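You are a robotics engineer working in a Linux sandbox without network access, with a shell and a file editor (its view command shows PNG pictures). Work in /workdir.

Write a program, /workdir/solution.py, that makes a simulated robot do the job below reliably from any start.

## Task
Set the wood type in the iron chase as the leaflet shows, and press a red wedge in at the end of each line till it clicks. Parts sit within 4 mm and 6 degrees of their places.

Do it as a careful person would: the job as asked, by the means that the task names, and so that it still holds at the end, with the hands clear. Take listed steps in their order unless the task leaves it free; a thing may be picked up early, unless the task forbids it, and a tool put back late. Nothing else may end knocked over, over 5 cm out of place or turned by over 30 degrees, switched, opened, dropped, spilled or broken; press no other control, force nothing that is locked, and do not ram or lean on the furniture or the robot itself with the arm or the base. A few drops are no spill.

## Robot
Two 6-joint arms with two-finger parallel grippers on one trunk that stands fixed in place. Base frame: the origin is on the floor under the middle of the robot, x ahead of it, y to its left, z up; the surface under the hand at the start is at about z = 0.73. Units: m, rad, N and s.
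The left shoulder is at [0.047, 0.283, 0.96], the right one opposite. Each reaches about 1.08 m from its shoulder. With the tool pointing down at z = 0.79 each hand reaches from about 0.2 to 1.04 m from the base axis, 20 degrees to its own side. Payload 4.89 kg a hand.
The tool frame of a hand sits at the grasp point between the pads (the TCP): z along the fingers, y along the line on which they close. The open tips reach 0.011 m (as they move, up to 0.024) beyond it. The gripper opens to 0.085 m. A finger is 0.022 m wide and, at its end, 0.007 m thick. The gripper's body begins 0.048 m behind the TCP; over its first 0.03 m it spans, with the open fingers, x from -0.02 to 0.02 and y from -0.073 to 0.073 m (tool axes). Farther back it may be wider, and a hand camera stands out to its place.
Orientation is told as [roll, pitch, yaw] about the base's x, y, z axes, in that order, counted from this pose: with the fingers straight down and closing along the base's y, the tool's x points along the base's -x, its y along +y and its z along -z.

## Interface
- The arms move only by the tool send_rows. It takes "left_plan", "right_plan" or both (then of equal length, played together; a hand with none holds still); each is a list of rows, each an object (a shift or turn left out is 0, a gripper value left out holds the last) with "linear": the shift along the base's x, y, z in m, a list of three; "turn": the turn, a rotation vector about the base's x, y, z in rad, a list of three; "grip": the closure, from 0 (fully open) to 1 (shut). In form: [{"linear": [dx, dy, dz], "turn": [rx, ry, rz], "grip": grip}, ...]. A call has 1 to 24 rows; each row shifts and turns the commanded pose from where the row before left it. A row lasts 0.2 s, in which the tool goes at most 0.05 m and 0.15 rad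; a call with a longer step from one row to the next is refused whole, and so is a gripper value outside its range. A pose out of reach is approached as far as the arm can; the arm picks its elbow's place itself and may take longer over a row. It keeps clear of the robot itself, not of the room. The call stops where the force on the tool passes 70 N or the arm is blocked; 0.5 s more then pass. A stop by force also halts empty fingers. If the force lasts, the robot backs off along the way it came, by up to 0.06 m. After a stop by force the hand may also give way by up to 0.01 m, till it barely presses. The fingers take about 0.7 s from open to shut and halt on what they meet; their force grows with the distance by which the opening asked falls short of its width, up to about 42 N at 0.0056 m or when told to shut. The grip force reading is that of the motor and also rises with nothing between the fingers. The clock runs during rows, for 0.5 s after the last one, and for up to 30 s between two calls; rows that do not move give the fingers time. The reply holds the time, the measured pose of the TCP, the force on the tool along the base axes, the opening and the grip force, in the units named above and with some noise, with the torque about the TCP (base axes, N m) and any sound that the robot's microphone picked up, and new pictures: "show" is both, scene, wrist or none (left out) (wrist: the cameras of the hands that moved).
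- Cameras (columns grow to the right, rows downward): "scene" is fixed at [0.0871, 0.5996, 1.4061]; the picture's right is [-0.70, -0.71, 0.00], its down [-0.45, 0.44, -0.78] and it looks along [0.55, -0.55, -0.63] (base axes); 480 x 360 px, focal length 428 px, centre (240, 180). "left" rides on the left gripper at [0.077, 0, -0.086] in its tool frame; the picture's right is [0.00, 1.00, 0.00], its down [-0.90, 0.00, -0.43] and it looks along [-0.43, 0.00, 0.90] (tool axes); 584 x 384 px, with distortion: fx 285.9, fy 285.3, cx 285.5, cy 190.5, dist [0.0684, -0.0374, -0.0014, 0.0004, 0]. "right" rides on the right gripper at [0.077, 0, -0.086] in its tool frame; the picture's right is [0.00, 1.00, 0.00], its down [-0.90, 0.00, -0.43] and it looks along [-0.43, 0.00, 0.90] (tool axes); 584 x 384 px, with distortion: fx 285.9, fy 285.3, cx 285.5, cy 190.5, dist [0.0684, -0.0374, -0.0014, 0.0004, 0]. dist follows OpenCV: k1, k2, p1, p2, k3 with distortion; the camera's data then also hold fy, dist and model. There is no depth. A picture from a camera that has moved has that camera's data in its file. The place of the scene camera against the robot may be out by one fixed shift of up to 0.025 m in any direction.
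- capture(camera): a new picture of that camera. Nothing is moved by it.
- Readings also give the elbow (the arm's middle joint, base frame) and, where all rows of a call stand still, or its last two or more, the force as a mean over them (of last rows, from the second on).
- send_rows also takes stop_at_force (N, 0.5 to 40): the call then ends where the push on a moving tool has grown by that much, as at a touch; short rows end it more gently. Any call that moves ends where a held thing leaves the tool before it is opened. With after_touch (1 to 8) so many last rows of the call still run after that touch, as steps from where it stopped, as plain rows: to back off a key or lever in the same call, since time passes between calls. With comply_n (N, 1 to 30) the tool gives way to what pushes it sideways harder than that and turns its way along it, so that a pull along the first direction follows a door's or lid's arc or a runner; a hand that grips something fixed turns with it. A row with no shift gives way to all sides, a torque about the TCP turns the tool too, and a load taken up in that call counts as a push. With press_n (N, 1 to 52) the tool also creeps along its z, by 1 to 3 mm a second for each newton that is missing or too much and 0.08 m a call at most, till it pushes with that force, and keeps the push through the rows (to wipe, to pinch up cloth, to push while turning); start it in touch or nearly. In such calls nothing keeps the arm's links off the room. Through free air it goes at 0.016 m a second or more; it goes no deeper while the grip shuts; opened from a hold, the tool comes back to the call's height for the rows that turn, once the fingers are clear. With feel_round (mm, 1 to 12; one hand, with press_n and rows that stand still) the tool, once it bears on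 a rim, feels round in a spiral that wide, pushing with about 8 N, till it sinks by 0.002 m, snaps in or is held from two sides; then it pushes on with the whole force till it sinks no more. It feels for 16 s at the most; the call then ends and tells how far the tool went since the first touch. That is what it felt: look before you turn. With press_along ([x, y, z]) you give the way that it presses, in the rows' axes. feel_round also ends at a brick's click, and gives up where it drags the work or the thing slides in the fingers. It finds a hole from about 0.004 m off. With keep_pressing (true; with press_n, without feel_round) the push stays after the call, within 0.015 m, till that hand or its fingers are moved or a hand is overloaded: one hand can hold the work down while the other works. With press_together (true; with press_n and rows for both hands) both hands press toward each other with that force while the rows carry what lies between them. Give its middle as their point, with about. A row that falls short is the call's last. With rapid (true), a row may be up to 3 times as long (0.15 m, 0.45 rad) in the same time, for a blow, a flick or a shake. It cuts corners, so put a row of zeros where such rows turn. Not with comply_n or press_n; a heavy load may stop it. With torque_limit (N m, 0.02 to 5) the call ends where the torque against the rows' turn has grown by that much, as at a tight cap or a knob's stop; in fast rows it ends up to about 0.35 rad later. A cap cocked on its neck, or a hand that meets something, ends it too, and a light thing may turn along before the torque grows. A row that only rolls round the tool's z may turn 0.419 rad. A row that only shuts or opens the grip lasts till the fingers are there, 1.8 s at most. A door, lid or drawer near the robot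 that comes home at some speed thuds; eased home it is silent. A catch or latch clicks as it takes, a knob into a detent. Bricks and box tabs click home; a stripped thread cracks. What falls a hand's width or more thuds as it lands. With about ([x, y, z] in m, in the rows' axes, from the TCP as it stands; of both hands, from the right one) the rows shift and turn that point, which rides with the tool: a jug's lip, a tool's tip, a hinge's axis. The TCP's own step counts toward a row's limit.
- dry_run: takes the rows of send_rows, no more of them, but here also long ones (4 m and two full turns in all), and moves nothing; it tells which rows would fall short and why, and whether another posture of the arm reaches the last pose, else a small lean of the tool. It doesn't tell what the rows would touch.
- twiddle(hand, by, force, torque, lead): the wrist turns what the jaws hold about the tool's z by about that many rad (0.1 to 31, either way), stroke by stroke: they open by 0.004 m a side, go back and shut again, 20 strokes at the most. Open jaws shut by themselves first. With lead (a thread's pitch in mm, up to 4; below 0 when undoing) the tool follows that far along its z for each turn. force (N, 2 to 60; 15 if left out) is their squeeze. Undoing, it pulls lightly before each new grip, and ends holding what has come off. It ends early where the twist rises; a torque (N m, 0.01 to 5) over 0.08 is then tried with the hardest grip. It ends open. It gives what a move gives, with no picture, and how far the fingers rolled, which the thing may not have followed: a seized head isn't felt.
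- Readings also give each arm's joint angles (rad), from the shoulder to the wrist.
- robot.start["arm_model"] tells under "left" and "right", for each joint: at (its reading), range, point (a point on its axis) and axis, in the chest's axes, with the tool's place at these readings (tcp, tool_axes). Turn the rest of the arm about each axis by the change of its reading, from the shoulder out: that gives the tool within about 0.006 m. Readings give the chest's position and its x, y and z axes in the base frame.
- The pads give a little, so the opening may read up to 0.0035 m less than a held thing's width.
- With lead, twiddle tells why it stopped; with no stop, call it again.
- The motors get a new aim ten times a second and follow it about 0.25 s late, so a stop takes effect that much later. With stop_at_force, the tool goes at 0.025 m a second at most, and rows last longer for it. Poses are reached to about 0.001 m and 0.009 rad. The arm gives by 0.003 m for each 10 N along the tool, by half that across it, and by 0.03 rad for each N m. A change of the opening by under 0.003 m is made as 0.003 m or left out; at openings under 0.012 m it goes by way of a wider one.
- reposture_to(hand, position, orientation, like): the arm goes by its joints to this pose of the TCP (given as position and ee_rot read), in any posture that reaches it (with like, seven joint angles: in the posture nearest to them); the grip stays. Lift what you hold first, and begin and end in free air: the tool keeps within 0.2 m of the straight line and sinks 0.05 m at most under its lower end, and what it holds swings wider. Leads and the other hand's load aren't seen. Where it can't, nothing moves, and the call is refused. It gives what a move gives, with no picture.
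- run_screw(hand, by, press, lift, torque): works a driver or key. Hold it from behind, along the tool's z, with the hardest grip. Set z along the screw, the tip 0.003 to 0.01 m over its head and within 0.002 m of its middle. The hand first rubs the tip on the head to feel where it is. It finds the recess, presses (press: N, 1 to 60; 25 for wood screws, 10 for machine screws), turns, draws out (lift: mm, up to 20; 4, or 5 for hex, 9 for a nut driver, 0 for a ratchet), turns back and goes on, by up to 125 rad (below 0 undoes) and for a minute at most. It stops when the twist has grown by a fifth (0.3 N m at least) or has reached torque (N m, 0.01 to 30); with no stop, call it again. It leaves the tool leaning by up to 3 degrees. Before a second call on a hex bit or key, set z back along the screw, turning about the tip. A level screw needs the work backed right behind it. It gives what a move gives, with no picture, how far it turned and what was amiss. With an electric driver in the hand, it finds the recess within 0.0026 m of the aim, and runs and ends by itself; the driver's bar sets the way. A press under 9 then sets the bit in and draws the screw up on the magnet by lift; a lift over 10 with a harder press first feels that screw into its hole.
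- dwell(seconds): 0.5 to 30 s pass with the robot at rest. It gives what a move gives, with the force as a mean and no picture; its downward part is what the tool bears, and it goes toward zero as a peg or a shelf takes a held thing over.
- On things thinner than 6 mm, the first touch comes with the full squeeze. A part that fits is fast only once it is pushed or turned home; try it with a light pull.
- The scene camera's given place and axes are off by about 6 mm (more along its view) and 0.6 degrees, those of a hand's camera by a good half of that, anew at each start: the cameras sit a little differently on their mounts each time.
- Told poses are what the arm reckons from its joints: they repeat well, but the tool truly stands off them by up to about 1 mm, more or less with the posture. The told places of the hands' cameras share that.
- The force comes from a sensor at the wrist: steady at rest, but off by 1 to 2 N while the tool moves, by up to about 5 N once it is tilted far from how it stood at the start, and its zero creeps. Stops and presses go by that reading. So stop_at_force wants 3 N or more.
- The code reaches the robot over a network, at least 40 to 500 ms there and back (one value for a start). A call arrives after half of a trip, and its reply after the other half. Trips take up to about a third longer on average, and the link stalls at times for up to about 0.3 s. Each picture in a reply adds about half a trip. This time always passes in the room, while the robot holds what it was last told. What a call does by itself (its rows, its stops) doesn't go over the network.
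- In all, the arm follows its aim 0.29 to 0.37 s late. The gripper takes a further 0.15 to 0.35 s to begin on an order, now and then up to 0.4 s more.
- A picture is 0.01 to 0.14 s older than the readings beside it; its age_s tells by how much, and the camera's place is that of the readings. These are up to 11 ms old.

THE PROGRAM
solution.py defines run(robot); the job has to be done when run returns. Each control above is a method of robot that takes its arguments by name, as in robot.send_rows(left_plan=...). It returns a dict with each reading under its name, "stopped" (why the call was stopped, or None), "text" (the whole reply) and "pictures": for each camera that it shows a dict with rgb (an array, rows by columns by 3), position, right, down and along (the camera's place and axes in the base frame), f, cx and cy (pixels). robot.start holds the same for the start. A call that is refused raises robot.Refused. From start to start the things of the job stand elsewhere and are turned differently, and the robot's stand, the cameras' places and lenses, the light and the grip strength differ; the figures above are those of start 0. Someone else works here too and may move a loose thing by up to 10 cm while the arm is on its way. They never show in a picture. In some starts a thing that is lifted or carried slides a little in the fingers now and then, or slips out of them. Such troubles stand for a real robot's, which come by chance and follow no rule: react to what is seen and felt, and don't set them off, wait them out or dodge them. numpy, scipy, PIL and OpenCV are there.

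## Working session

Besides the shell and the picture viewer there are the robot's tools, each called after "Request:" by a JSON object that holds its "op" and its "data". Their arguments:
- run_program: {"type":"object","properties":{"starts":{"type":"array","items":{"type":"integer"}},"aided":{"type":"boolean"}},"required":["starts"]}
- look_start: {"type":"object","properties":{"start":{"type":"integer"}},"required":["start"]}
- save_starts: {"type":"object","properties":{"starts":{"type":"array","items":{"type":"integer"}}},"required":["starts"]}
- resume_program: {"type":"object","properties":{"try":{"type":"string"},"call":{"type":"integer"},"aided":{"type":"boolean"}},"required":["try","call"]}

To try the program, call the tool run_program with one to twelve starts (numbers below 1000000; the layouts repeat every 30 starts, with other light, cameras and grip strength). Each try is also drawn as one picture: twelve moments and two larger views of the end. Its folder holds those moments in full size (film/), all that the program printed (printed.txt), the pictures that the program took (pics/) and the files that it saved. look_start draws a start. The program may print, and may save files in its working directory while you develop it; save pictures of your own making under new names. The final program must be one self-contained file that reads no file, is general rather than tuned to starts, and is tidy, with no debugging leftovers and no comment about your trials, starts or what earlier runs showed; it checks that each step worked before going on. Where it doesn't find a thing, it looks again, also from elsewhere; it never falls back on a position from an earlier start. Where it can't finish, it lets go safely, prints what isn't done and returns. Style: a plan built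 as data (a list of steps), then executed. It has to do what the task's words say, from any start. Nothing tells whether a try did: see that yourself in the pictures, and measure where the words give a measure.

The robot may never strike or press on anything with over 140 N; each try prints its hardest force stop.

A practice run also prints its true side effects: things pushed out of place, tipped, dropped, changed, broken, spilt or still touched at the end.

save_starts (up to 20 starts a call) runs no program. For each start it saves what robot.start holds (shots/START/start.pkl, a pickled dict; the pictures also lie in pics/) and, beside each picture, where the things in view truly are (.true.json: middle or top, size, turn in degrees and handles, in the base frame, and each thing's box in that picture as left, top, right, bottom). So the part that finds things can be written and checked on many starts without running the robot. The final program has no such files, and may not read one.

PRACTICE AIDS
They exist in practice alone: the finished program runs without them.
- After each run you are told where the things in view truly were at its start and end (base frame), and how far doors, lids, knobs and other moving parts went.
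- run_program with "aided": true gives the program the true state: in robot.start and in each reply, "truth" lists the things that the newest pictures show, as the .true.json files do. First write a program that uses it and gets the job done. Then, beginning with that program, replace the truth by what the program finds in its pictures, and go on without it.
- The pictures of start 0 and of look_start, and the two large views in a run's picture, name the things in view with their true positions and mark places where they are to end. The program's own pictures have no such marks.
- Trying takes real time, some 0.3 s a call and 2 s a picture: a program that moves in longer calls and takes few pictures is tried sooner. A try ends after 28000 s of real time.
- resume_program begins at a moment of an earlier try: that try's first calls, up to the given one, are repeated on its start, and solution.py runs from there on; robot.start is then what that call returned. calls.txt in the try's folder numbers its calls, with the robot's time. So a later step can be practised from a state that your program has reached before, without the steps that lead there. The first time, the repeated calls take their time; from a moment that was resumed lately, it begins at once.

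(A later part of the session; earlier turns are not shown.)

View /workdir/tmp/m0.png

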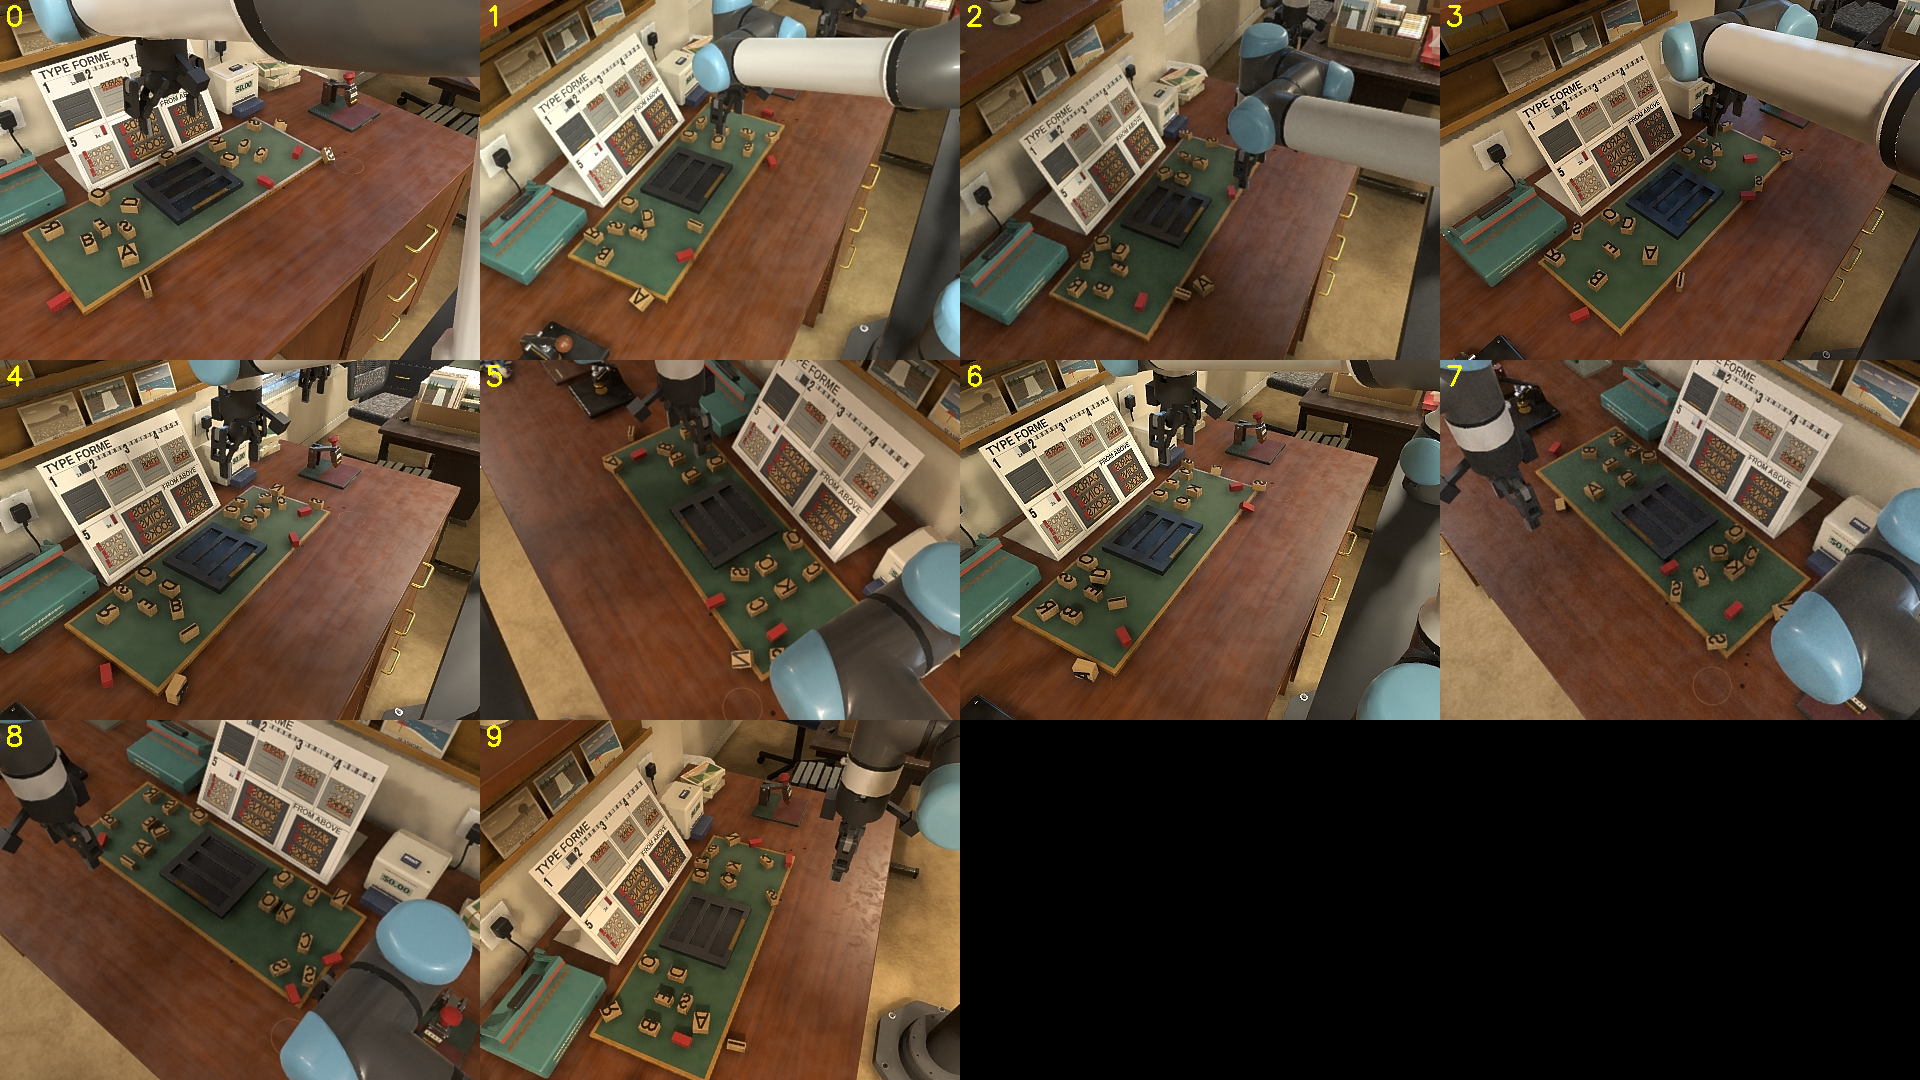

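View /workdir/tmp/m1.png

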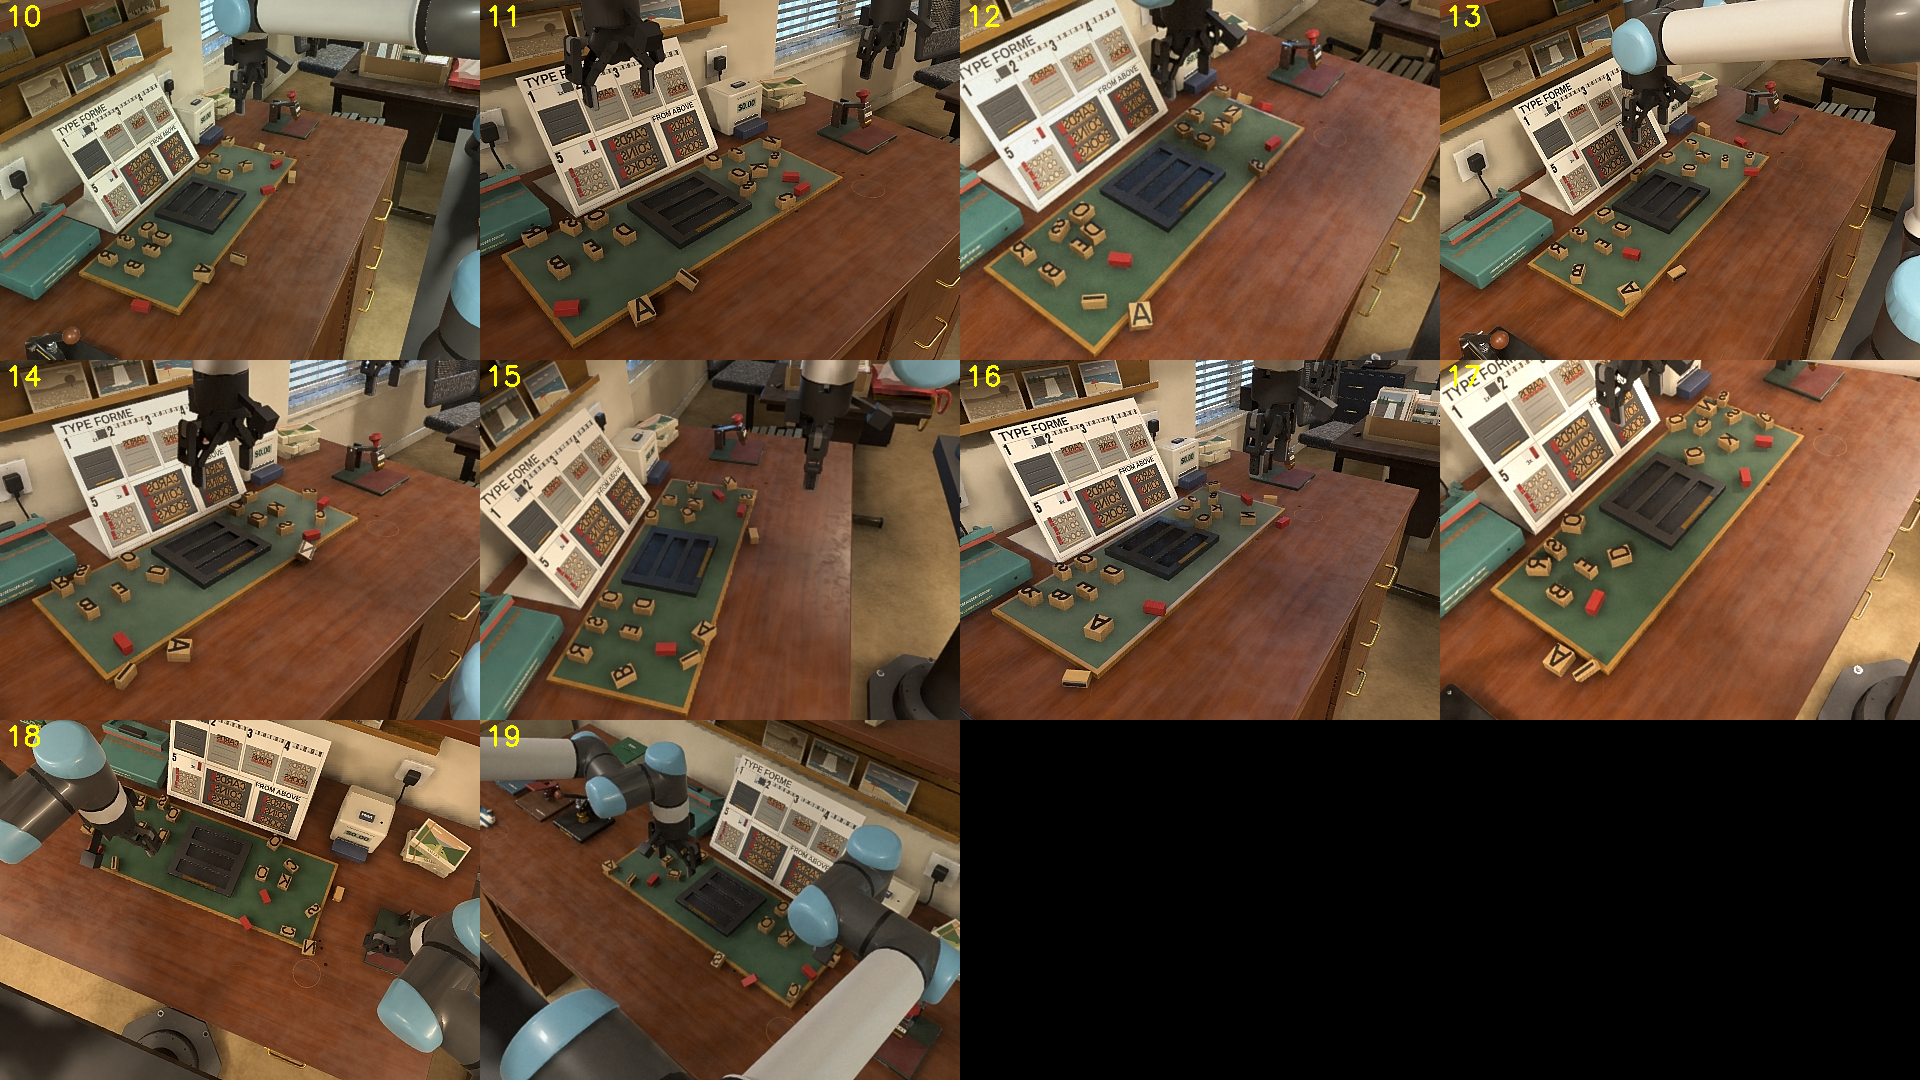

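View /workdir/tmp/m2.png

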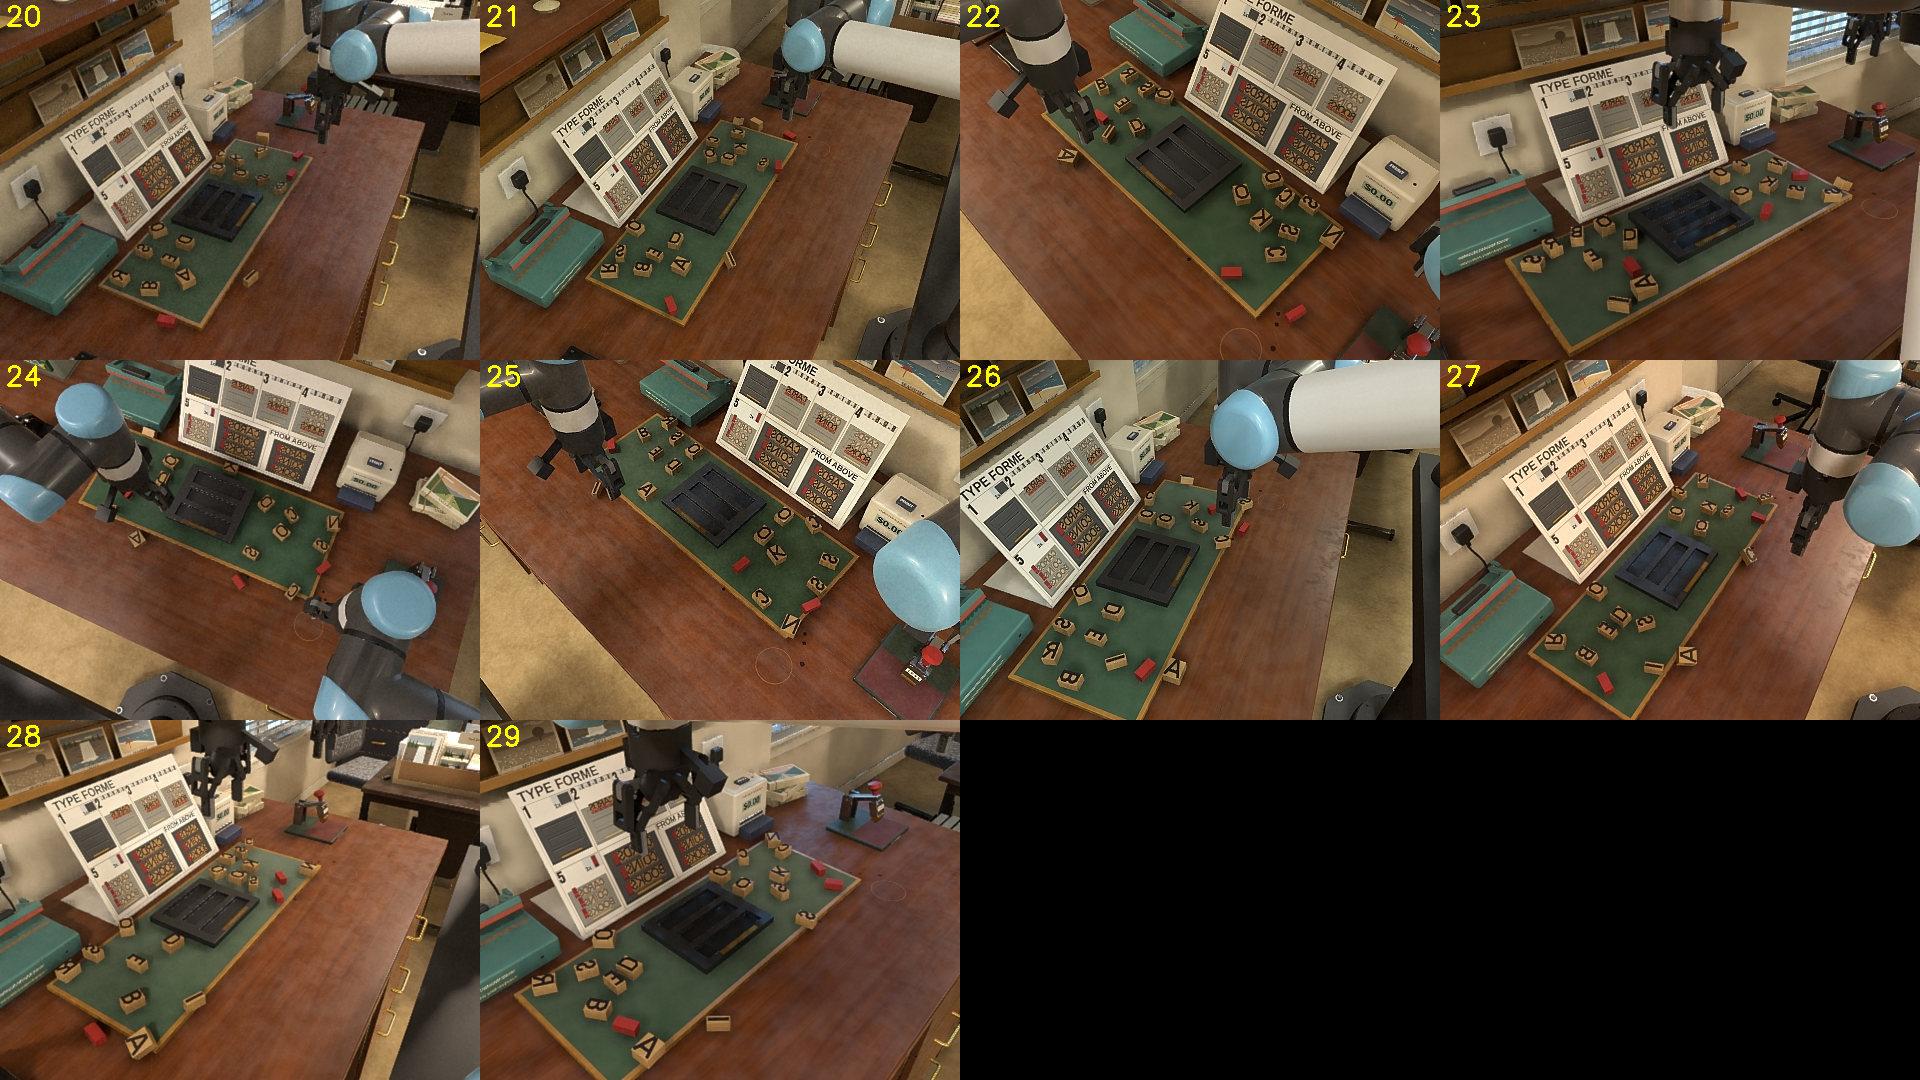

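```bash
cd /workdir; python3 -c "
import json,pickle
for s in range(30):
    d={}
    for c in ['scene','left','right']:
        for t in json.load(open(f'shots/{s}/pics/000_{c}.true.json'))['things']:
            d[(t['name'],tuple(t['centre']))]=t
    print(s,' '.join('%s(%.2f,%.2f)'%(t['name'].split()[1][0],t['centre'][0],t['centre'][1]) for t in d.values()))
    for t in d.values():
        if t['tilt']: print('     ',{k:v for k,v in t.items() if k!='box'})
"
```

```text
0 c(0.71,-0.08) a(0.65,0.35) r(0.82,0.43) d(0.77,0.27) s(0.59,-0.21) c(0.77,-0.08) o(0.86,0.10) i(0.57,0.36) n(0.78,-0.24) s(0.71,0.31) b(0.73,0.39) o(0.85,0.30) o(0.75,-0.01) k(0.82,-0.03) s(0.82,-0.17) w(0.65,0.49)
      {'name': 'letter s block', 'centre': [0.59, -0.213, 0.75], 'size': [0.021, 0.038, 0.023], 'yaw': -112.0, 'tilt': 29, 'foot_top_z': [0.729, 0.771]}
      {'name': 'letter n block', 'centre': [0.777, -0.237, 0.75], 'size': [0.032, 0.038, 0.023], 'yaw': -140.0, 'tilt': 23, 'foot_top_z': [0.729, 0.77]}
1 c(0.61,-0.14) a(0.65,0.50) r(0.84,0.41) d(0.76,0.30) s(0.65,-0.05) c(0.83,-0.11) o(0.83,-0.03) i(0.64,0.27) n(0.84,-0.23) s(0.81,0.36) b(0.78,0.44) o(0.83,0.28) o(0.74,-0.05) k(0.75,-0.10) s(0.68,-0.12) w(0.62,0.36)
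      {'name': 'letter a block', 'centre': [0.647, 0.498, 0.747], 'size': [0.033, 0.038, 0.023], 'yaw': -15.0, 'tilt': 20, 'foot_top_z': [0.73, 0.765]}
      {'name': 'letter n block', 'centre': [0.839, -0.233, 0.751], 'size': [0.032, 0.038, 0.023], 'yaw': 59.0, 'tilt': 31, 'foot_top_z': [0.729, 0.772]}
2 c(0.67,-0.14) a(0.60,0.24) r(0.86,0.39) d(0.83,0.25) s(0.91,-0.26) c(0.86,-0.15) o(0.88,-0.06) i(0.64,0.29) n(0.68,-0.28) s(0.89,0.31) b(0.80,0.37) o(0.89,0.25) o(0.82,-0.06) k(0.80,-0.15) s(0.82,-0.26) w(0.71,0.36)
      {'name': 'letter i block', 'centre': [0.637, 0.292, 0.749], 'size': [0.014, 0.038, 0.023], 'yaw': 106.0, 'tilt': 27, 'foot_top_z': [0.729, 0.768]}
      {'name': 'letter n block', 'centre': [0.679, -0.285, 0.75], 'size': [0.032, 0.038, 0.023], 'yaw': 142.0, 'tilt': 25, 'foot_top_z': [0.729, 0.771]}
3 c(0.76,-0.21) a(0.62,0.30) r(0.79,0.45) d(0.72,0.27) s(0.55,-0.20) c(0.78,-0.10) o(0.78,-0.03) i(0.53,0.30) n(0.62,-0.23) s(0.81,0.36) b(0.67,0.42) o(0.78,0.28) o(0.70,-0.03) k(0.72,-0.10) s(0.55,-0.06) w(0.64,0.50)
      {'name': 'letter n block', 'centre': [0.621, -0.234, 0.75], 'size': [0.032, 0.038, 0.023], 'yaw': -6.0, 'tilt': 35, 'foot_top_z': [0.729, 0.772]}
4 c(0.68,-0.07) a(0.52,0.55) r(0.76,0.51) d(0.70,0.38) s(0.73,-0.06) c(0.78,0.00) o(0.77,0.05) i(0.58,0.45) n(0.73,-0.12) s(0.78,0.45) b(0.65,0.42) o(0.78,0.38) o(0.70,0.07) k(0.70,0.00) s(0.59,-0.12) w(0.65,0.60)
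      {'name': 'letter a block', 'centre': [0.524, 0.551, 0.746], 'size': [0.033, 0.038, 0.023], 'yaw': -76.0, 'tilt': 90, 'foot_top_z': [0.73, 0.763]}
5 c(0.63,-0.05) a(0.56,0.47) r(0.78,0.47) d(0.70,0.33) s(0.61,-0.16) c(0.78,-0.05) o(0.80,0.04) i(0.65,0.56) n(0.54,-0.12) s(0.78,0.40) b(0.70,0.44) o(0.78,0.33) o(0.70,0.02) k(0.70,-0.05) s(0.64,0.03) w(0.63,0.47)
      {'name': 'letter n block', 'centre': [0.54, -0.122, 0.751], 'size': [0.032, 0.038, 0.023], 'yaw': 60.0, 'tilt': 26, 'foot_top_z': [0.729, 0.772]}
6 c(0.72,-0.21) a(0.55,0.45) r(0.71,0.38) d(0.67,0.25) s(0.50,-0.27) c(0.73,-0.15) o(0.73,-0.08) i(0.59,0.29) n(0.65,-0.29) s(0.73,0.30) b(0.65,0.37) o(0.73,0.23) o(0.65,-0.08) k(0.65,-0.15) s(0.75,-0.27) w(0.53,0.36)
      {'name': 'letter a block', 'centre': [0.549, 0.448, 0.746], 'size': [0.033, 0.038, 0.023], 'yaw': 102.0, 'tilt': 90, 'foot_top_z': [0.73, 0.763]}
      {'name': 'letter n block', 'centre': [0.653, -0.288, 0.749], 'size': [0.032, 0.038, 0.023], 'yaw': 22.0, 'tilt': 22, 'foot_top_z': [0.729, 0.769]}
7 c(0.79,0.04) a(0.77,0.40) r(0.93,0.52) d(0.85,0.38) s(0.70,-0.09) c(0.91,0.00) o(0.93,0.07) i(0.68,0.43) n(0.86,-0.14) s(0.93,0.45) b(0.84,0.52) o(0.94,0.40) o(0.86,0.06) k(0.85,0.00) s(0.72,0.05) w(0.79,0.61)
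      {'name': 'letter i block', 'centre': [0.681, 0.433, 0.737], 'size': [0.014, 0.038, 0.023], 'yaw': 38.0, 'tilt': 90, 'foot_top_z': [0.73, 0.744]}
      {'name': 'letter n block', 'centre': [0.858, -0.138, 0.749], 'size': [0.032, 0.038, 0.023], 'yaw': 60.0, 'tilt': 24, 'foot_top_z': [0.729, 0.769]}
8 c(0.82,-0.15) a(0.78,0.30) r(0.93,0.42) d(0.85,0.31) s(0.76,-0.20) c(0.93,-0.10) o(0.93,-0.02) i(0.73,0.30) n(0.96,-0.15) s(0.93,0.35) b(0.79,0.44) o(0.95,0.27) o(0.85,-0.03) k(0.85,-0.08) s(0.74,-0.14) w(0.74,0.40)
9 c(0.77,-0.06) a(0.76,0.47) r(0.95,0.52) d(0.85,0.38) s(0.94,-0.04) c(0.95,0.02) o(0.93,0.07) i(0.67,0.48) n(0.90,-0.12) s(0.81,0.44) b(0.85,0.52) o(0.93,0.38) o(0.85,0.06) k(0.85,0.00) s(0.72,0.07) w(0.78,0.52)
10 c(0.66,-0.20) a(0.60,0.36) r(0.83,0.42) d(0.76,0.30) s(0.58,-0.12) c(0.83,-0.10) o(0.83,-0.03) i(0.56,0.27) n(0.84,-0.21) s(0.83,0.35) b(0.75,0.42) o(0.81,0.29) o(0.75,-0.03) k(0.72,-0.10) s(0.74,-0.24) w(0.68,0.49)
      {'name': 'letter s block', 'centre': [0.576, -0.124, 0.74], 'size': [0.021, 0.038, 0.023], 'yaw': 23.0, 'tilt': 90, 'foot_top_z': [0.73, 0.751]}
      {'name': 'letter s block', 'centre': [0.736, -0.236, 0.751], 'size': [0.021, 0.038, 0.023], 'yaw': -143.0, 'tilt': 44, 'foot_top_z': [0.729, 0.772]}
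      {'name': 'red wedge', 'centre': [0.682, 0.492, 0.739], 'size': [0.018, 0.038, 0.02], 'yaw': -95.0, 'tilt': 90, 'foot_top_z': [0.73, 0.748]}
11 c(0.62,-0.04) a(0.58,0.36) r(0.86,0.41) d(0.75,0.28) s(0.70,-0.01) c(0.83,-0.10) o(0.84,-0.03) i(0.58,0.27) n(0.81,-0.21) s(0.84,0.34) b(0.75,0.42) o(0.83,0.29) o(0.75,-0.03) k(0.74,-0.08) s(0.75,-0.15) w(0.66,0.45)
      {'name': 'letter a block', 'centre': [0.579, 0.363, 0.748], 'size': [0.033, 0.038, 0.023], 'yaw': -102.0, 'tilt': 22, 'foot_top_z': [0.73, 0.766]}
      {'name': 'letter i block', 'centre': [0.583, 0.265, 0.748], 'size': [0.014, 0.038, 0.023], 'yaw': -74.0, 'tilt': 23, 'foot_top_z': [0.73, 0.767]}
12 c(0.78,-0.12) a(0.53,0.49) r(0.78,0.52) d(0.71,0.41) s(0.56,0.08) c(0.78,0.00) o(0.76,0.07) i(0.61,0.51) n(0.71,-0.05) s(0.77,0.44) b(0.70,0.52) o(0.76,0.39) o(0.70,0.07) k(0.70,0.00) s(0.72,-0.13) w(0.63,0.43)
      {'name': 'letter a block', 'centre': [0.533, 0.488, 0.749], 'size': [0.033, 0.038, 0.023], 'yaw': -129.0, 'tilt': 19, 'foot_top_z': [0.73, 0.768]}
      {'name': 'letter s block', 'centre': [0.723, -0.134, 0.75], 'size': [0.021, 0.038, 0.023], 'yaw': 176.0, 'tilt': 34, 'foot_top_z': [0.729, 0.771]}
13 c(0.77,-0.09) a(0.57,0.47) r(0.78,0.47) d(0.70,0.33) s(0.64,-0.07) c(0.81,0.12) o(0.79,0.01) i(0.52,0.36) n(0.79,-0.20) s(0.78,0.40) b(0.69,0.49) o(0.77,0.31) o(0.70,0.03) k(0.70,-0.05) s(0.59,-0.12) w(0.63,0.38)
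      {'name': 'letter i block', 'centre': [0.524, 0.364, 0.737], 'size': [0.014, 0.038, 0.023], 'yaw': -12.0, 'tilt': 90, 'foot_top_z': [0.73, 0.744]}
      {'name': 'letter n block', 'centre': [0.791, -0.204, 0.746], 'size': [0.032, 0.038, 0.023], 'yaw': -107.0, 'tilt': 90, 'foot_top_z': [0.73, 0.761]}
14 c(0.60,-0.04) a(0.52,0.45) r(0.80,0.52) d(0.70,0.36) s(0.63,0.05) c(0.80,0.00) o(0.78,0.07) i(0.53,0.55) n(0.54,0.09) s(0.81,0.47) b(0.70,0.52) o(0.78,0.38) o(0.70,0.07) k(0.70,0.00) s(0.70,-0.12) w(0.59,0.52)
      {'name': 'letter n block', 'centre': [0.541, 0.09, 0.751], 'size': [0.032, 0.038, 0.023], 'yaw': 29.0, 'tilt': 31, 'foot_top_z': [0.729, 0.772]}
15 c(0.67,0.03) a(0.71,0.36) r(0.93,0.47) d(0.85,0.33) s(0.72,-0.10) c(0.93,-0.05) o(0.95,0.04) i(0.72,0.43) n(0.78,-0.17) s(0.93,0.40) b(0.83,0.49) o(0.93,0.33) o(0.86,0.00) k(0.85,-0.05) s(0.89,-0.13) w(0.77,0.42)
      {'name': 'letter c block', 'centre': [0.672, 0.034, 0.741], 'size': [0.022, 0.038, 0.023], 'yaw': -93.0, 'tilt': 90, 'foot_top_z': [0.73, 0.752]}
16 c(0.71,-0.30) a(0.71,0.36) r(0.88,0.37) d(0.80,0.23) s(0.83,-0.19) c(0.86,-0.14) o(0.85,-0.08) i(0.67,0.45) n(0.70,-0.14) s(0.90,0.28) b(0.82,0.34) o(0.88,0.23) o(0.78,-0.07) k(0.78,-0.13) s(0.88,-0.27) w(0.67,0.26)
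      {'name': 'letter c block', 'centre': [0.708, -0.3, 0.741], 'size': [0.022, 0.038, 0.023], 'yaw': -38.0, 'tilt': 90, 'foot_top_z': [0.73, 0.752]}
      {'name': 'letter i block', 'centre': [0.672, 0.446, 0.737], 'size': [0.014, 0.038, 0.023], 'yaw': 118.0, 'tilt': 90, 'foot_top_z': [0.73, 0.744]}
17 c(0.64,-0.16) a(0.63,0.55) r(0.78,0.44) d(0.67,0.34) s(0.71,-0.13) c(0.75,-0.05) o(0.81,-0.03) i(0.58,0.54) n(0.78,-0.12) s(0.78,0.40) b(0.70,0.47) o(0.79,0.33) o(0.71,0.04) k(0.67,-0.04) s(0.77,-0.17) w(0.64,0.44)
      {'name': 'letter i block', 'centre': [0.576, 0.543, 0.748], 'size': [0.014, 0.038, 0.023], 'yaw': 158.0, 'tilt': 21, 'foot_top_z': [0.73, 0.766]}
18 c(0.57,-0.26) a(0.65,0.40) r(0.78,0.29) d(0.70,0.18) s(0.73,-0.35) c(0.76,-0.20) o(0.81,-0.13) i(0.57,0.27) n(0.55,-0.32) s(0.81,0.23) b(0.70,0.32) o(0.78,0.18) o(0.70,-0.13) k(0.70,-0.20) s(0.66,-0.30) w(0.60,0.35)
      {'name': 'letter s block', 'centre': [0.732, -0.353, 0.74], 'size': [0.021, 0.038, 0.023], 'yaw': 20.0, 'tilt': 90, 'foot_top_z': [0.73, 0.751]}
19 c(0.58,-0.21) a(0.57,0.46) r(0.78,0.42) d(0.67,0.29) s(0.54,-0.00) c(0.81,-0.11) o(0.78,-0.03) i(0.57,0.37) n(0.73,-0.22) b(0.72,0.42) o(0.78,0.28) o(0.70,-0.03) k(0.70,-0.10) s(0.80,-0.21) w(0.62,0.32) w(0.65,-0.20)
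      {'name': 'letter s block', 'centre': [0.535, -0.004, 0.748], 'size': [0.021, 0.038, 0.023], 'yaw': -86.0, 'tilt': 26, 'foot_top_z': [0.73, 0.767]}
20 c(0.80,-0.07) a(0.74,0.48) r(0.88,0.54) d(0.80,0.38) s(0.68,0.08) c(0.90,0.00) o(0.88,0.07) i(0.61,0.41) n(0.83,-0.16) s(0.88,0.45) b(0.80,0.54) o(0.89,0.37) o(0.80,0.07) k(0.85,0.01) s(0.74,0.06) w(0.72,0.59)
      {'name': 'letter n block', 'centre': [0.834, -0.158, 0.746], 'size': [0.032, 0.038, 0.023], 'yaw': -86.0, 'tilt': 90, 'foot_top_z': [0.73, 0.761]}
21 c(0.78,-0.07) a(0.68,0.45) r(0.82,0.54) d(0.73,0.39) s(0.65,0.03) c(0.83,0.00) o(0.81,0.06) i(0.59,0.38) n(0.75,-0.15) s(0.83,0.48) b(0.76,0.50) o(0.84,0.40) o(0.75,0.05) k(0.74,-0.01) s(0.81,-0.14) w(0.64,0.55)
      {'name': 'letter i block', 'centre': [0.586, 0.376, 0.749], 'size': [0.014, 0.038, 0.023], 'yaw': -122.0, 'tilt': 26, 'foot_top_z': [0.729, 0.768]}
      {'name': 'letter n block', 'centre': [0.751, -0.148, 0.746], 'size': [0.032, 0.038, 0.023], 'yaw': 17.0, 'tilt': 90, 'foot_top_z': [0.73, 0.761]}
      {'name': 'letter s block', 'centre': [0.809, -0.136, 0.749], 'size': [0.021, 0.038, 0.023], 'yaw': 179.0, 'tilt': 31, 'foot_top_z': [0.729, 0.769]}
22 c(0.72,-0.12) a(0.57,0.37) r(0.83,0.47) d(0.73,0.32) s(0.77,-0.11) c(0.83,-0.05) o(0.85,0.00) i(0.67,0.35) n(0.83,-0.17) s(0.83,0.40) b(0.76,0.48) o(0.84,0.35) o(0.77,0.02) k(0.75,-0.05) s(0.85,-0.09) w(0.69,0.41)
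23 c(0.54,-0.34) a(0.54,0.21) r(0.73,0.29) d(0.66,0.16) s(0.52,-0.27) c(0.73,-0.20) o(0.73,-0.13) i(0.53,0.27) n(0.68,-0.27) s(0.71,0.34) b(0.73,0.24) o(0.73,0.18) o(0.64,-0.12) k(0.63,-0.19) s(0.57,-0.22) w(0.59,0.20)
      {'name': 'letter c block', 'centre': [0.536, -0.336, 0.749], 'size': [0.022, 0.038, 0.023], 'yaw': -2.0, 'tilt': 30, 'foot_top_z': [0.729, 0.769]}
24 c(0.60,-0.22) a(0.57,0.22) r(0.81,0.34) d(0.75,0.23) s(0.65,-0.08) c(0.80,-0.14) o(0.80,-0.07) i(0.62,0.33) n(0.82,-0.26) s(0.88,0.34) b(0.78,0.40) o(0.81,0.23) o(0.74,-0.14) k(0.86,0.07) s(0.75,-0.25) w(0.68,0.30)
      {'name': 'letter s block', 'centre': [0.88, 0.341, 0.746], 'size': [0.021, 0.038, 0.023], 'yaw': 178.0, 'tilt': 54, 'foot_top_z': [0.731, 0.762]}
25 c(0.68,-0.18) a(0.70,0.22) r(0.91,0.36) d(0.80,0.23) s(0.85,-0.23) c(0.91,-0.15) o(0.88,-0.08) i(0.62,0.33) n(0.67,-0.27) s(0.88,0.30) b(0.83,0.38) o(0.88,0.23) o(0.80,-0.08) k(0.78,-0.14) s(0.78,-0.25) w(0.74,0.41)
26 c(0.61,-0.01) a(0.58,0.35) r(0.81,0.41) d(0.75,0.28) s(0.69,-0.04) c(0.86,-0.11) o(0.83,-0.03) i(0.69,0.38) n(0.80,-0.23) s(0.83,0.35) b(0.75,0.44) o(0.84,0.26) o(0.78,-0.03) k(0.73,-0.11) s(0.60,-0.17) w(0.63,0.38)
      {'name': 'letter n block', 'centre': [0.801, -0.235, 0.75], 'size': [0.032, 0.038, 0.023], 'yaw': -57.0, 'tilt': 26, 'foot_top_z': [0.729, 0.771]}
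27 c(0.69,0.10) a(0.68,0.41) r(0.93,0.53) d(0.85,0.41) s(0.80,-0.01) c(0.95,-0.01) o(0.92,0.07) i(0.72,0.47) n(0.92,-0.09) s(0.80,0.39) b(0.85,0.52) o(0.94,0.38) o(0.83,0.08) k(0.85,0.00) s(0.74,-0.12) w(0.79,0.54)
      {'name': 'letter c block', 'centre': [0.688, 0.095, 0.749], 'size': [0.022, 0.038, 0.023], 'yaw': 67.0, 'tilt': 26, 'foot_top_z': [0.729, 0.77]}
      {'name': 'letter a block', 'centre': [0.681, 0.406, 0.748], 'size': [0.033, 0.038, 0.023], 'yaw': -57.0, 'tilt': 18, 'foot_top_z': [0.73, 0.767]}
28 c(0.72,-0.30) a(0.52,0.38) r(0.75,0.33) d(0.63,0.16) s(0.60,-0.13) c(0.73,-0.20) o(0.71,-0.12) i(0.50,0.27) n(0.52,-0.27) s(0.75,0.27) b(0.59,0.33) o(0.75,0.17) o(0.65,-0.13) k(0.65,-0.20) s(0.72,-0.25) w(0.61,0.40)
      {'name': 'letter a block', 'centre': [0.523, 0.382, 0.751], 'size': [0.033, 0.038, 0.023], 'yaw': 154.0, 'tilt': 28, 'foot_top_z': [0.729, 0.773]}
      {'name': 'red wedge', 'centre': [0.607, 0.404, 0.739], 'size': [0.018, 0.038, 0.02], 'yaw': -123.0, 'tilt': 90, 'foot_top_z': [0.73, 0.748]}
29 c(0.79,-0.18) a(0.61,0.40) r(0.84,0.43) d(0.76,0.31) s(0.70,-0.05) c(0.84,-0.10) o(0.83,-0.01) i(0.57,0.28) n(0.84,-0.21) s(0.81,0.36) b(0.73,0.40) o(0.86,0.29) o(0.77,-0.01) k(0.74,-0.10) s(0.61,-0.01) w(0.67,0.39)
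```

Request:
{"op": "look_start", "data": {"start": 10}}

```text
time_s: 0.0
left_position: [0.5982, 0.1371, 1.0809]
left_ee_rot: [0.0, 0.0, -0.002]
left_wrist_force: [0.0, 0.0, 0.0]
left_wrist_torque: [0.0, 0.0, 0.0]
left_finger_gap: 0.0851
left_grasp_force: 0.1
left_joint angles: [0.262, 0.248, 0.0, 1.449, 1.696, 1.571, 0.26]
left_elbow: [0.1591, 0.386, 1.3719]
right_position: [0.5929, -0.3302, 1.066]
right_ee_rot: [0.0, 0.0, 0.0]
right_wrist_force: [0.0, 0.0, 0.0]
right_wrist_torque: [0.0, 0.0, 0.0]
right_finger_gap: 0.0851
right_grasp_force: 0.0
right_joint angles: [-0.084, 0.093, 0.0, 1.672, 1.763, 1.571, -0.084]
right_elbow: [0.0989, -0.4159, 1.3831]
chest position: [-0.0001, -0.0001, 0.9599]
chest axes: [[1.0, -0.0004, 0.0], [0.0004, 1.0, 0.0], [0.0, 0.0, 1.0]]
pictures: runs/003_start10/pics/000_scene.png, runs/003_start10/pics/000_right.png, runs/003_start10/pics/000_left.png
```

```bash
cd /workdir; python3 -c "
import cv2,numpy as np
ims=[]
for s in [10,24,13,28]:
  row=[]
  for c in ['left','right']:
    im=cv2.imread(f'shots/{s}/pics/000_{c}.png')[::-1,::-1]
    row.append(cv2.resize(im,None,fx=1.6,fy=1.6,interpolation=cv2.INTER_CUBIC))
  ims.append(np.hstack(row))
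cv2.imwrite('tmp/a.png',np.vstack(ims[:2]))
cv2.imwrite('tmp/b.png',np.vstack(ims[2:]))
"
```

```text
(no output)
```

View /workdir/tmp/a.png

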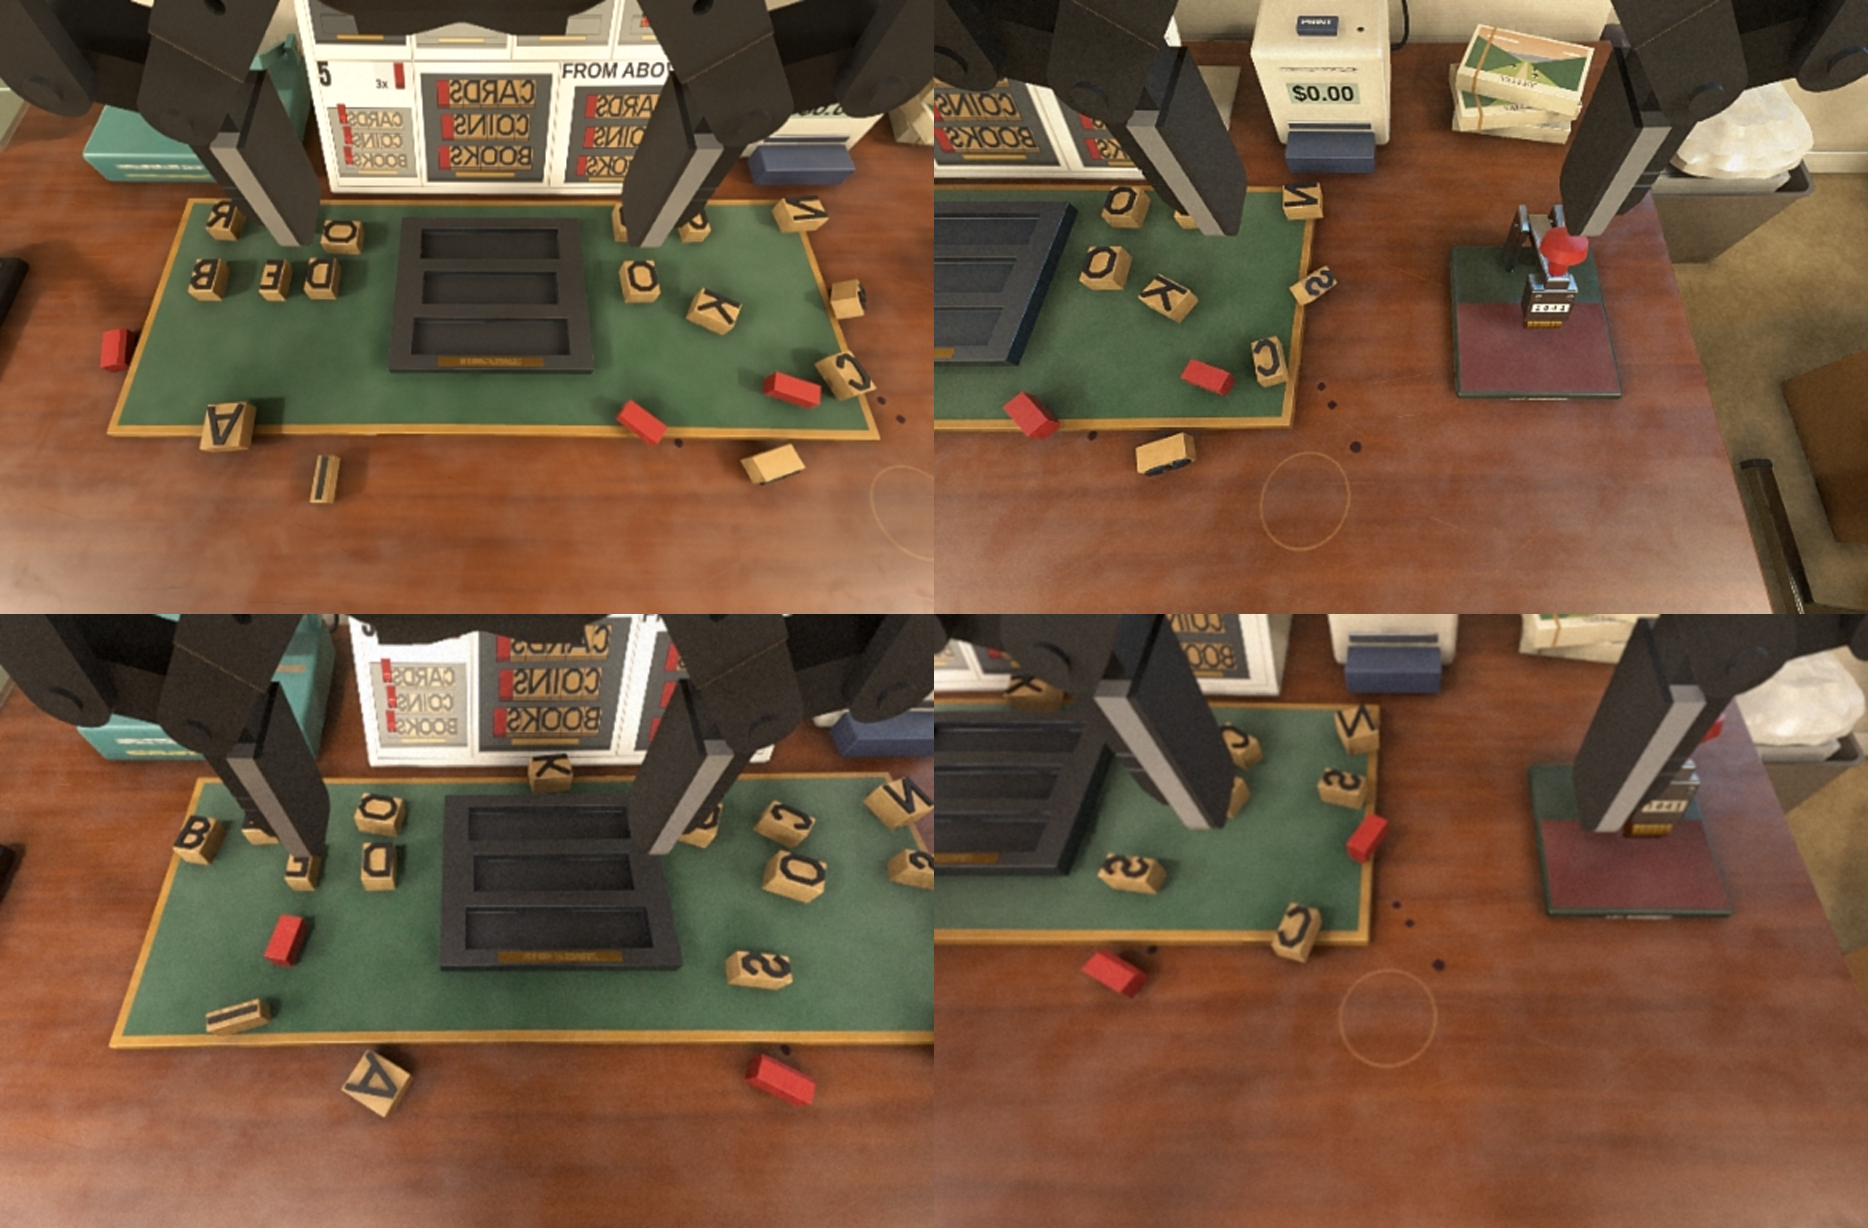

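View /workdir/runs/003_start10/pics/000_scene.png

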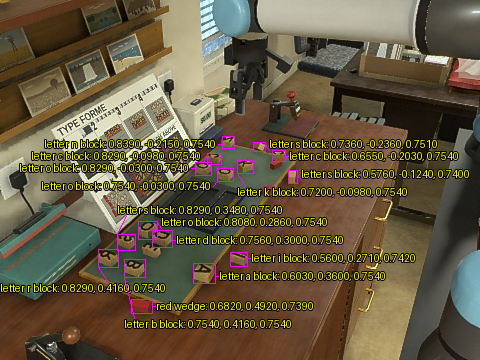

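```bash
mkdir -p /workdir/dev && cd /workdir && cat > dev/base0.py <<'EOF'
import numpy as np, cv2, pickle, time
from scipy.spatial.transform import Rotation as Rot
R0=np.diag([-1.,1.,-1.])
CAM=np.array([0.077,0,-0.086])
def rot(roll=0,pitch=0,yaw=0): return Rot.from_euler('xyz',[roll,pitch,yaw]).as_matrix()@R0
LOG=[]
class Arm:
    def __init__(s,robot,side):
        s.robot=robot; s.side=side; s.upd(robot.start)
    def upd(s,r):
        s.r=r; s.p=np.array(r[s.side+'_position']); s.R=rot(*r[s.side+'_ee_rot'])
    def move(s,p=None,R=None,grip=None,step=0.045,extra=0,**kw):
        p=s.p if p is None else np.array(p,float); R=s.R if R is None else R
        d=p-s.p; w=Rot.from_matrix(R@s.R.T).as_rotvec()
        n=int(max(1,np.ceil(np.linalg.norm(d)/step),np.ceil(np.linalg.norm(w)/0.14)))
        rows=[{'linear':list(d/n),'turn':list(w/n)} for _ in range(n)]+[{'linear':[0,0,0]}]*extra
        if grip is not None: rows[0]=dict(rows[0],grip=grip)
        while rows:
            r=s.robot.send_rows(**{s.side+'_plan':rows[:24]},**kw); rows=rows[24:]
            s.upd(r)
            if r['stopped']: break
        print('t=%.1f'%r['time_s'],s.side,'err',np.round((s.p-p)*1000,1),np.round(Rot.from_matrix(s.R@R.T).as_rotvec(),4),'p',s.p,'F',r[s.side+'_wrist_force'],'gap',r[s.side+'_finger_gap'],r[s.side+'_grasp_force'],r['stopped'])
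        return r
    def snap(s,tag):
        r=s.robot.capture(camera=s.side)
        LOG.append((tag,s.side,r,s.p.copy(),s.R.copy()))
        return r
    def cam_to(s,c,R,**kw):
        return s.move(np.array(c)-R@CAM,R,**kw)
def dump(): pickle.dump(LOG,open('log.pkl','wb'))
EOF
cat dev/base0.py > solution.py; cat >> solution.py <<'EOF'
def run(robot):
    print([a for a in dir(robot) if not a.startswith('_')])
    L=Arm(robot,'left'); Rr=Arm(robot,'right')
    t=time.time()
    L.cam_to([0.66,0.13,1.0],rot(0,-0.8,0)); print(L.r['text']); r=L.snap('leaf'); print({k:v for k,v in r.items() if k!='pictures'})
    L.cam_to([0.76,0.21,0.96],rot(0,-0.9,0)); L.snap('leaf')
    L.cam_to([0.76,0.05,0.96],rot(0,-0.9,0)); L.snap('leaf')
    L.cam_to([0.76,0.05,0.92],rot(0,-0.5,0)); L.snap('leaf')
    L.cam_to([0.76,0.21,0.92],rot(0,-0.5,0)); L.snap('leaf')
    L.cam_to([0.77,0.13,0.93],rot(0,0.3,0)); L.snap('chase')
    L.cam_to([0.74,0.13,0.89],rot(0,0.0,0)); L.snap('chase')
    L.cam_to([0.66,0.13,0.86],rot(0,-0.3,0)); L.snap('chase')
    L.cam_to([0.76,0.20,0.88],rot(0,0.0,-1.57)); L.snap('chase')
    L.cam_to([0.76,0.06,0.88],rot(0,0.0,0)); 
    L.cam_to([0.76,0.06,0.88],rot(0,0.0,1.57)); L.snap('chase')
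    L.cam_to([0.70,0.35,0.92],rot(0,0.0,0)); L.snap('blocks')
    L.cam_to([0.62,0.45,0.88],rot(0,0.0,0)); L.snap('blocks')
    L.cam_to([0.70,0.35,0.92],rot(0,0.0,0),grip=0.4,extra=3); L.snap('blocks')
    Rr.cam_to([0.72,-0.1,0.92],rot(0,0.0,0)); Rr.snap('blocks')
    Rr.cam_to([0.58,-0.12,0.90],rot(0,0.0,0)); Rr.snap('blocks')
    Rr.move(grip=1.0);Rr.snap('blocks')
    print('real',time.time()-t)
    dump()
EOF
```

```text
(no output)
```

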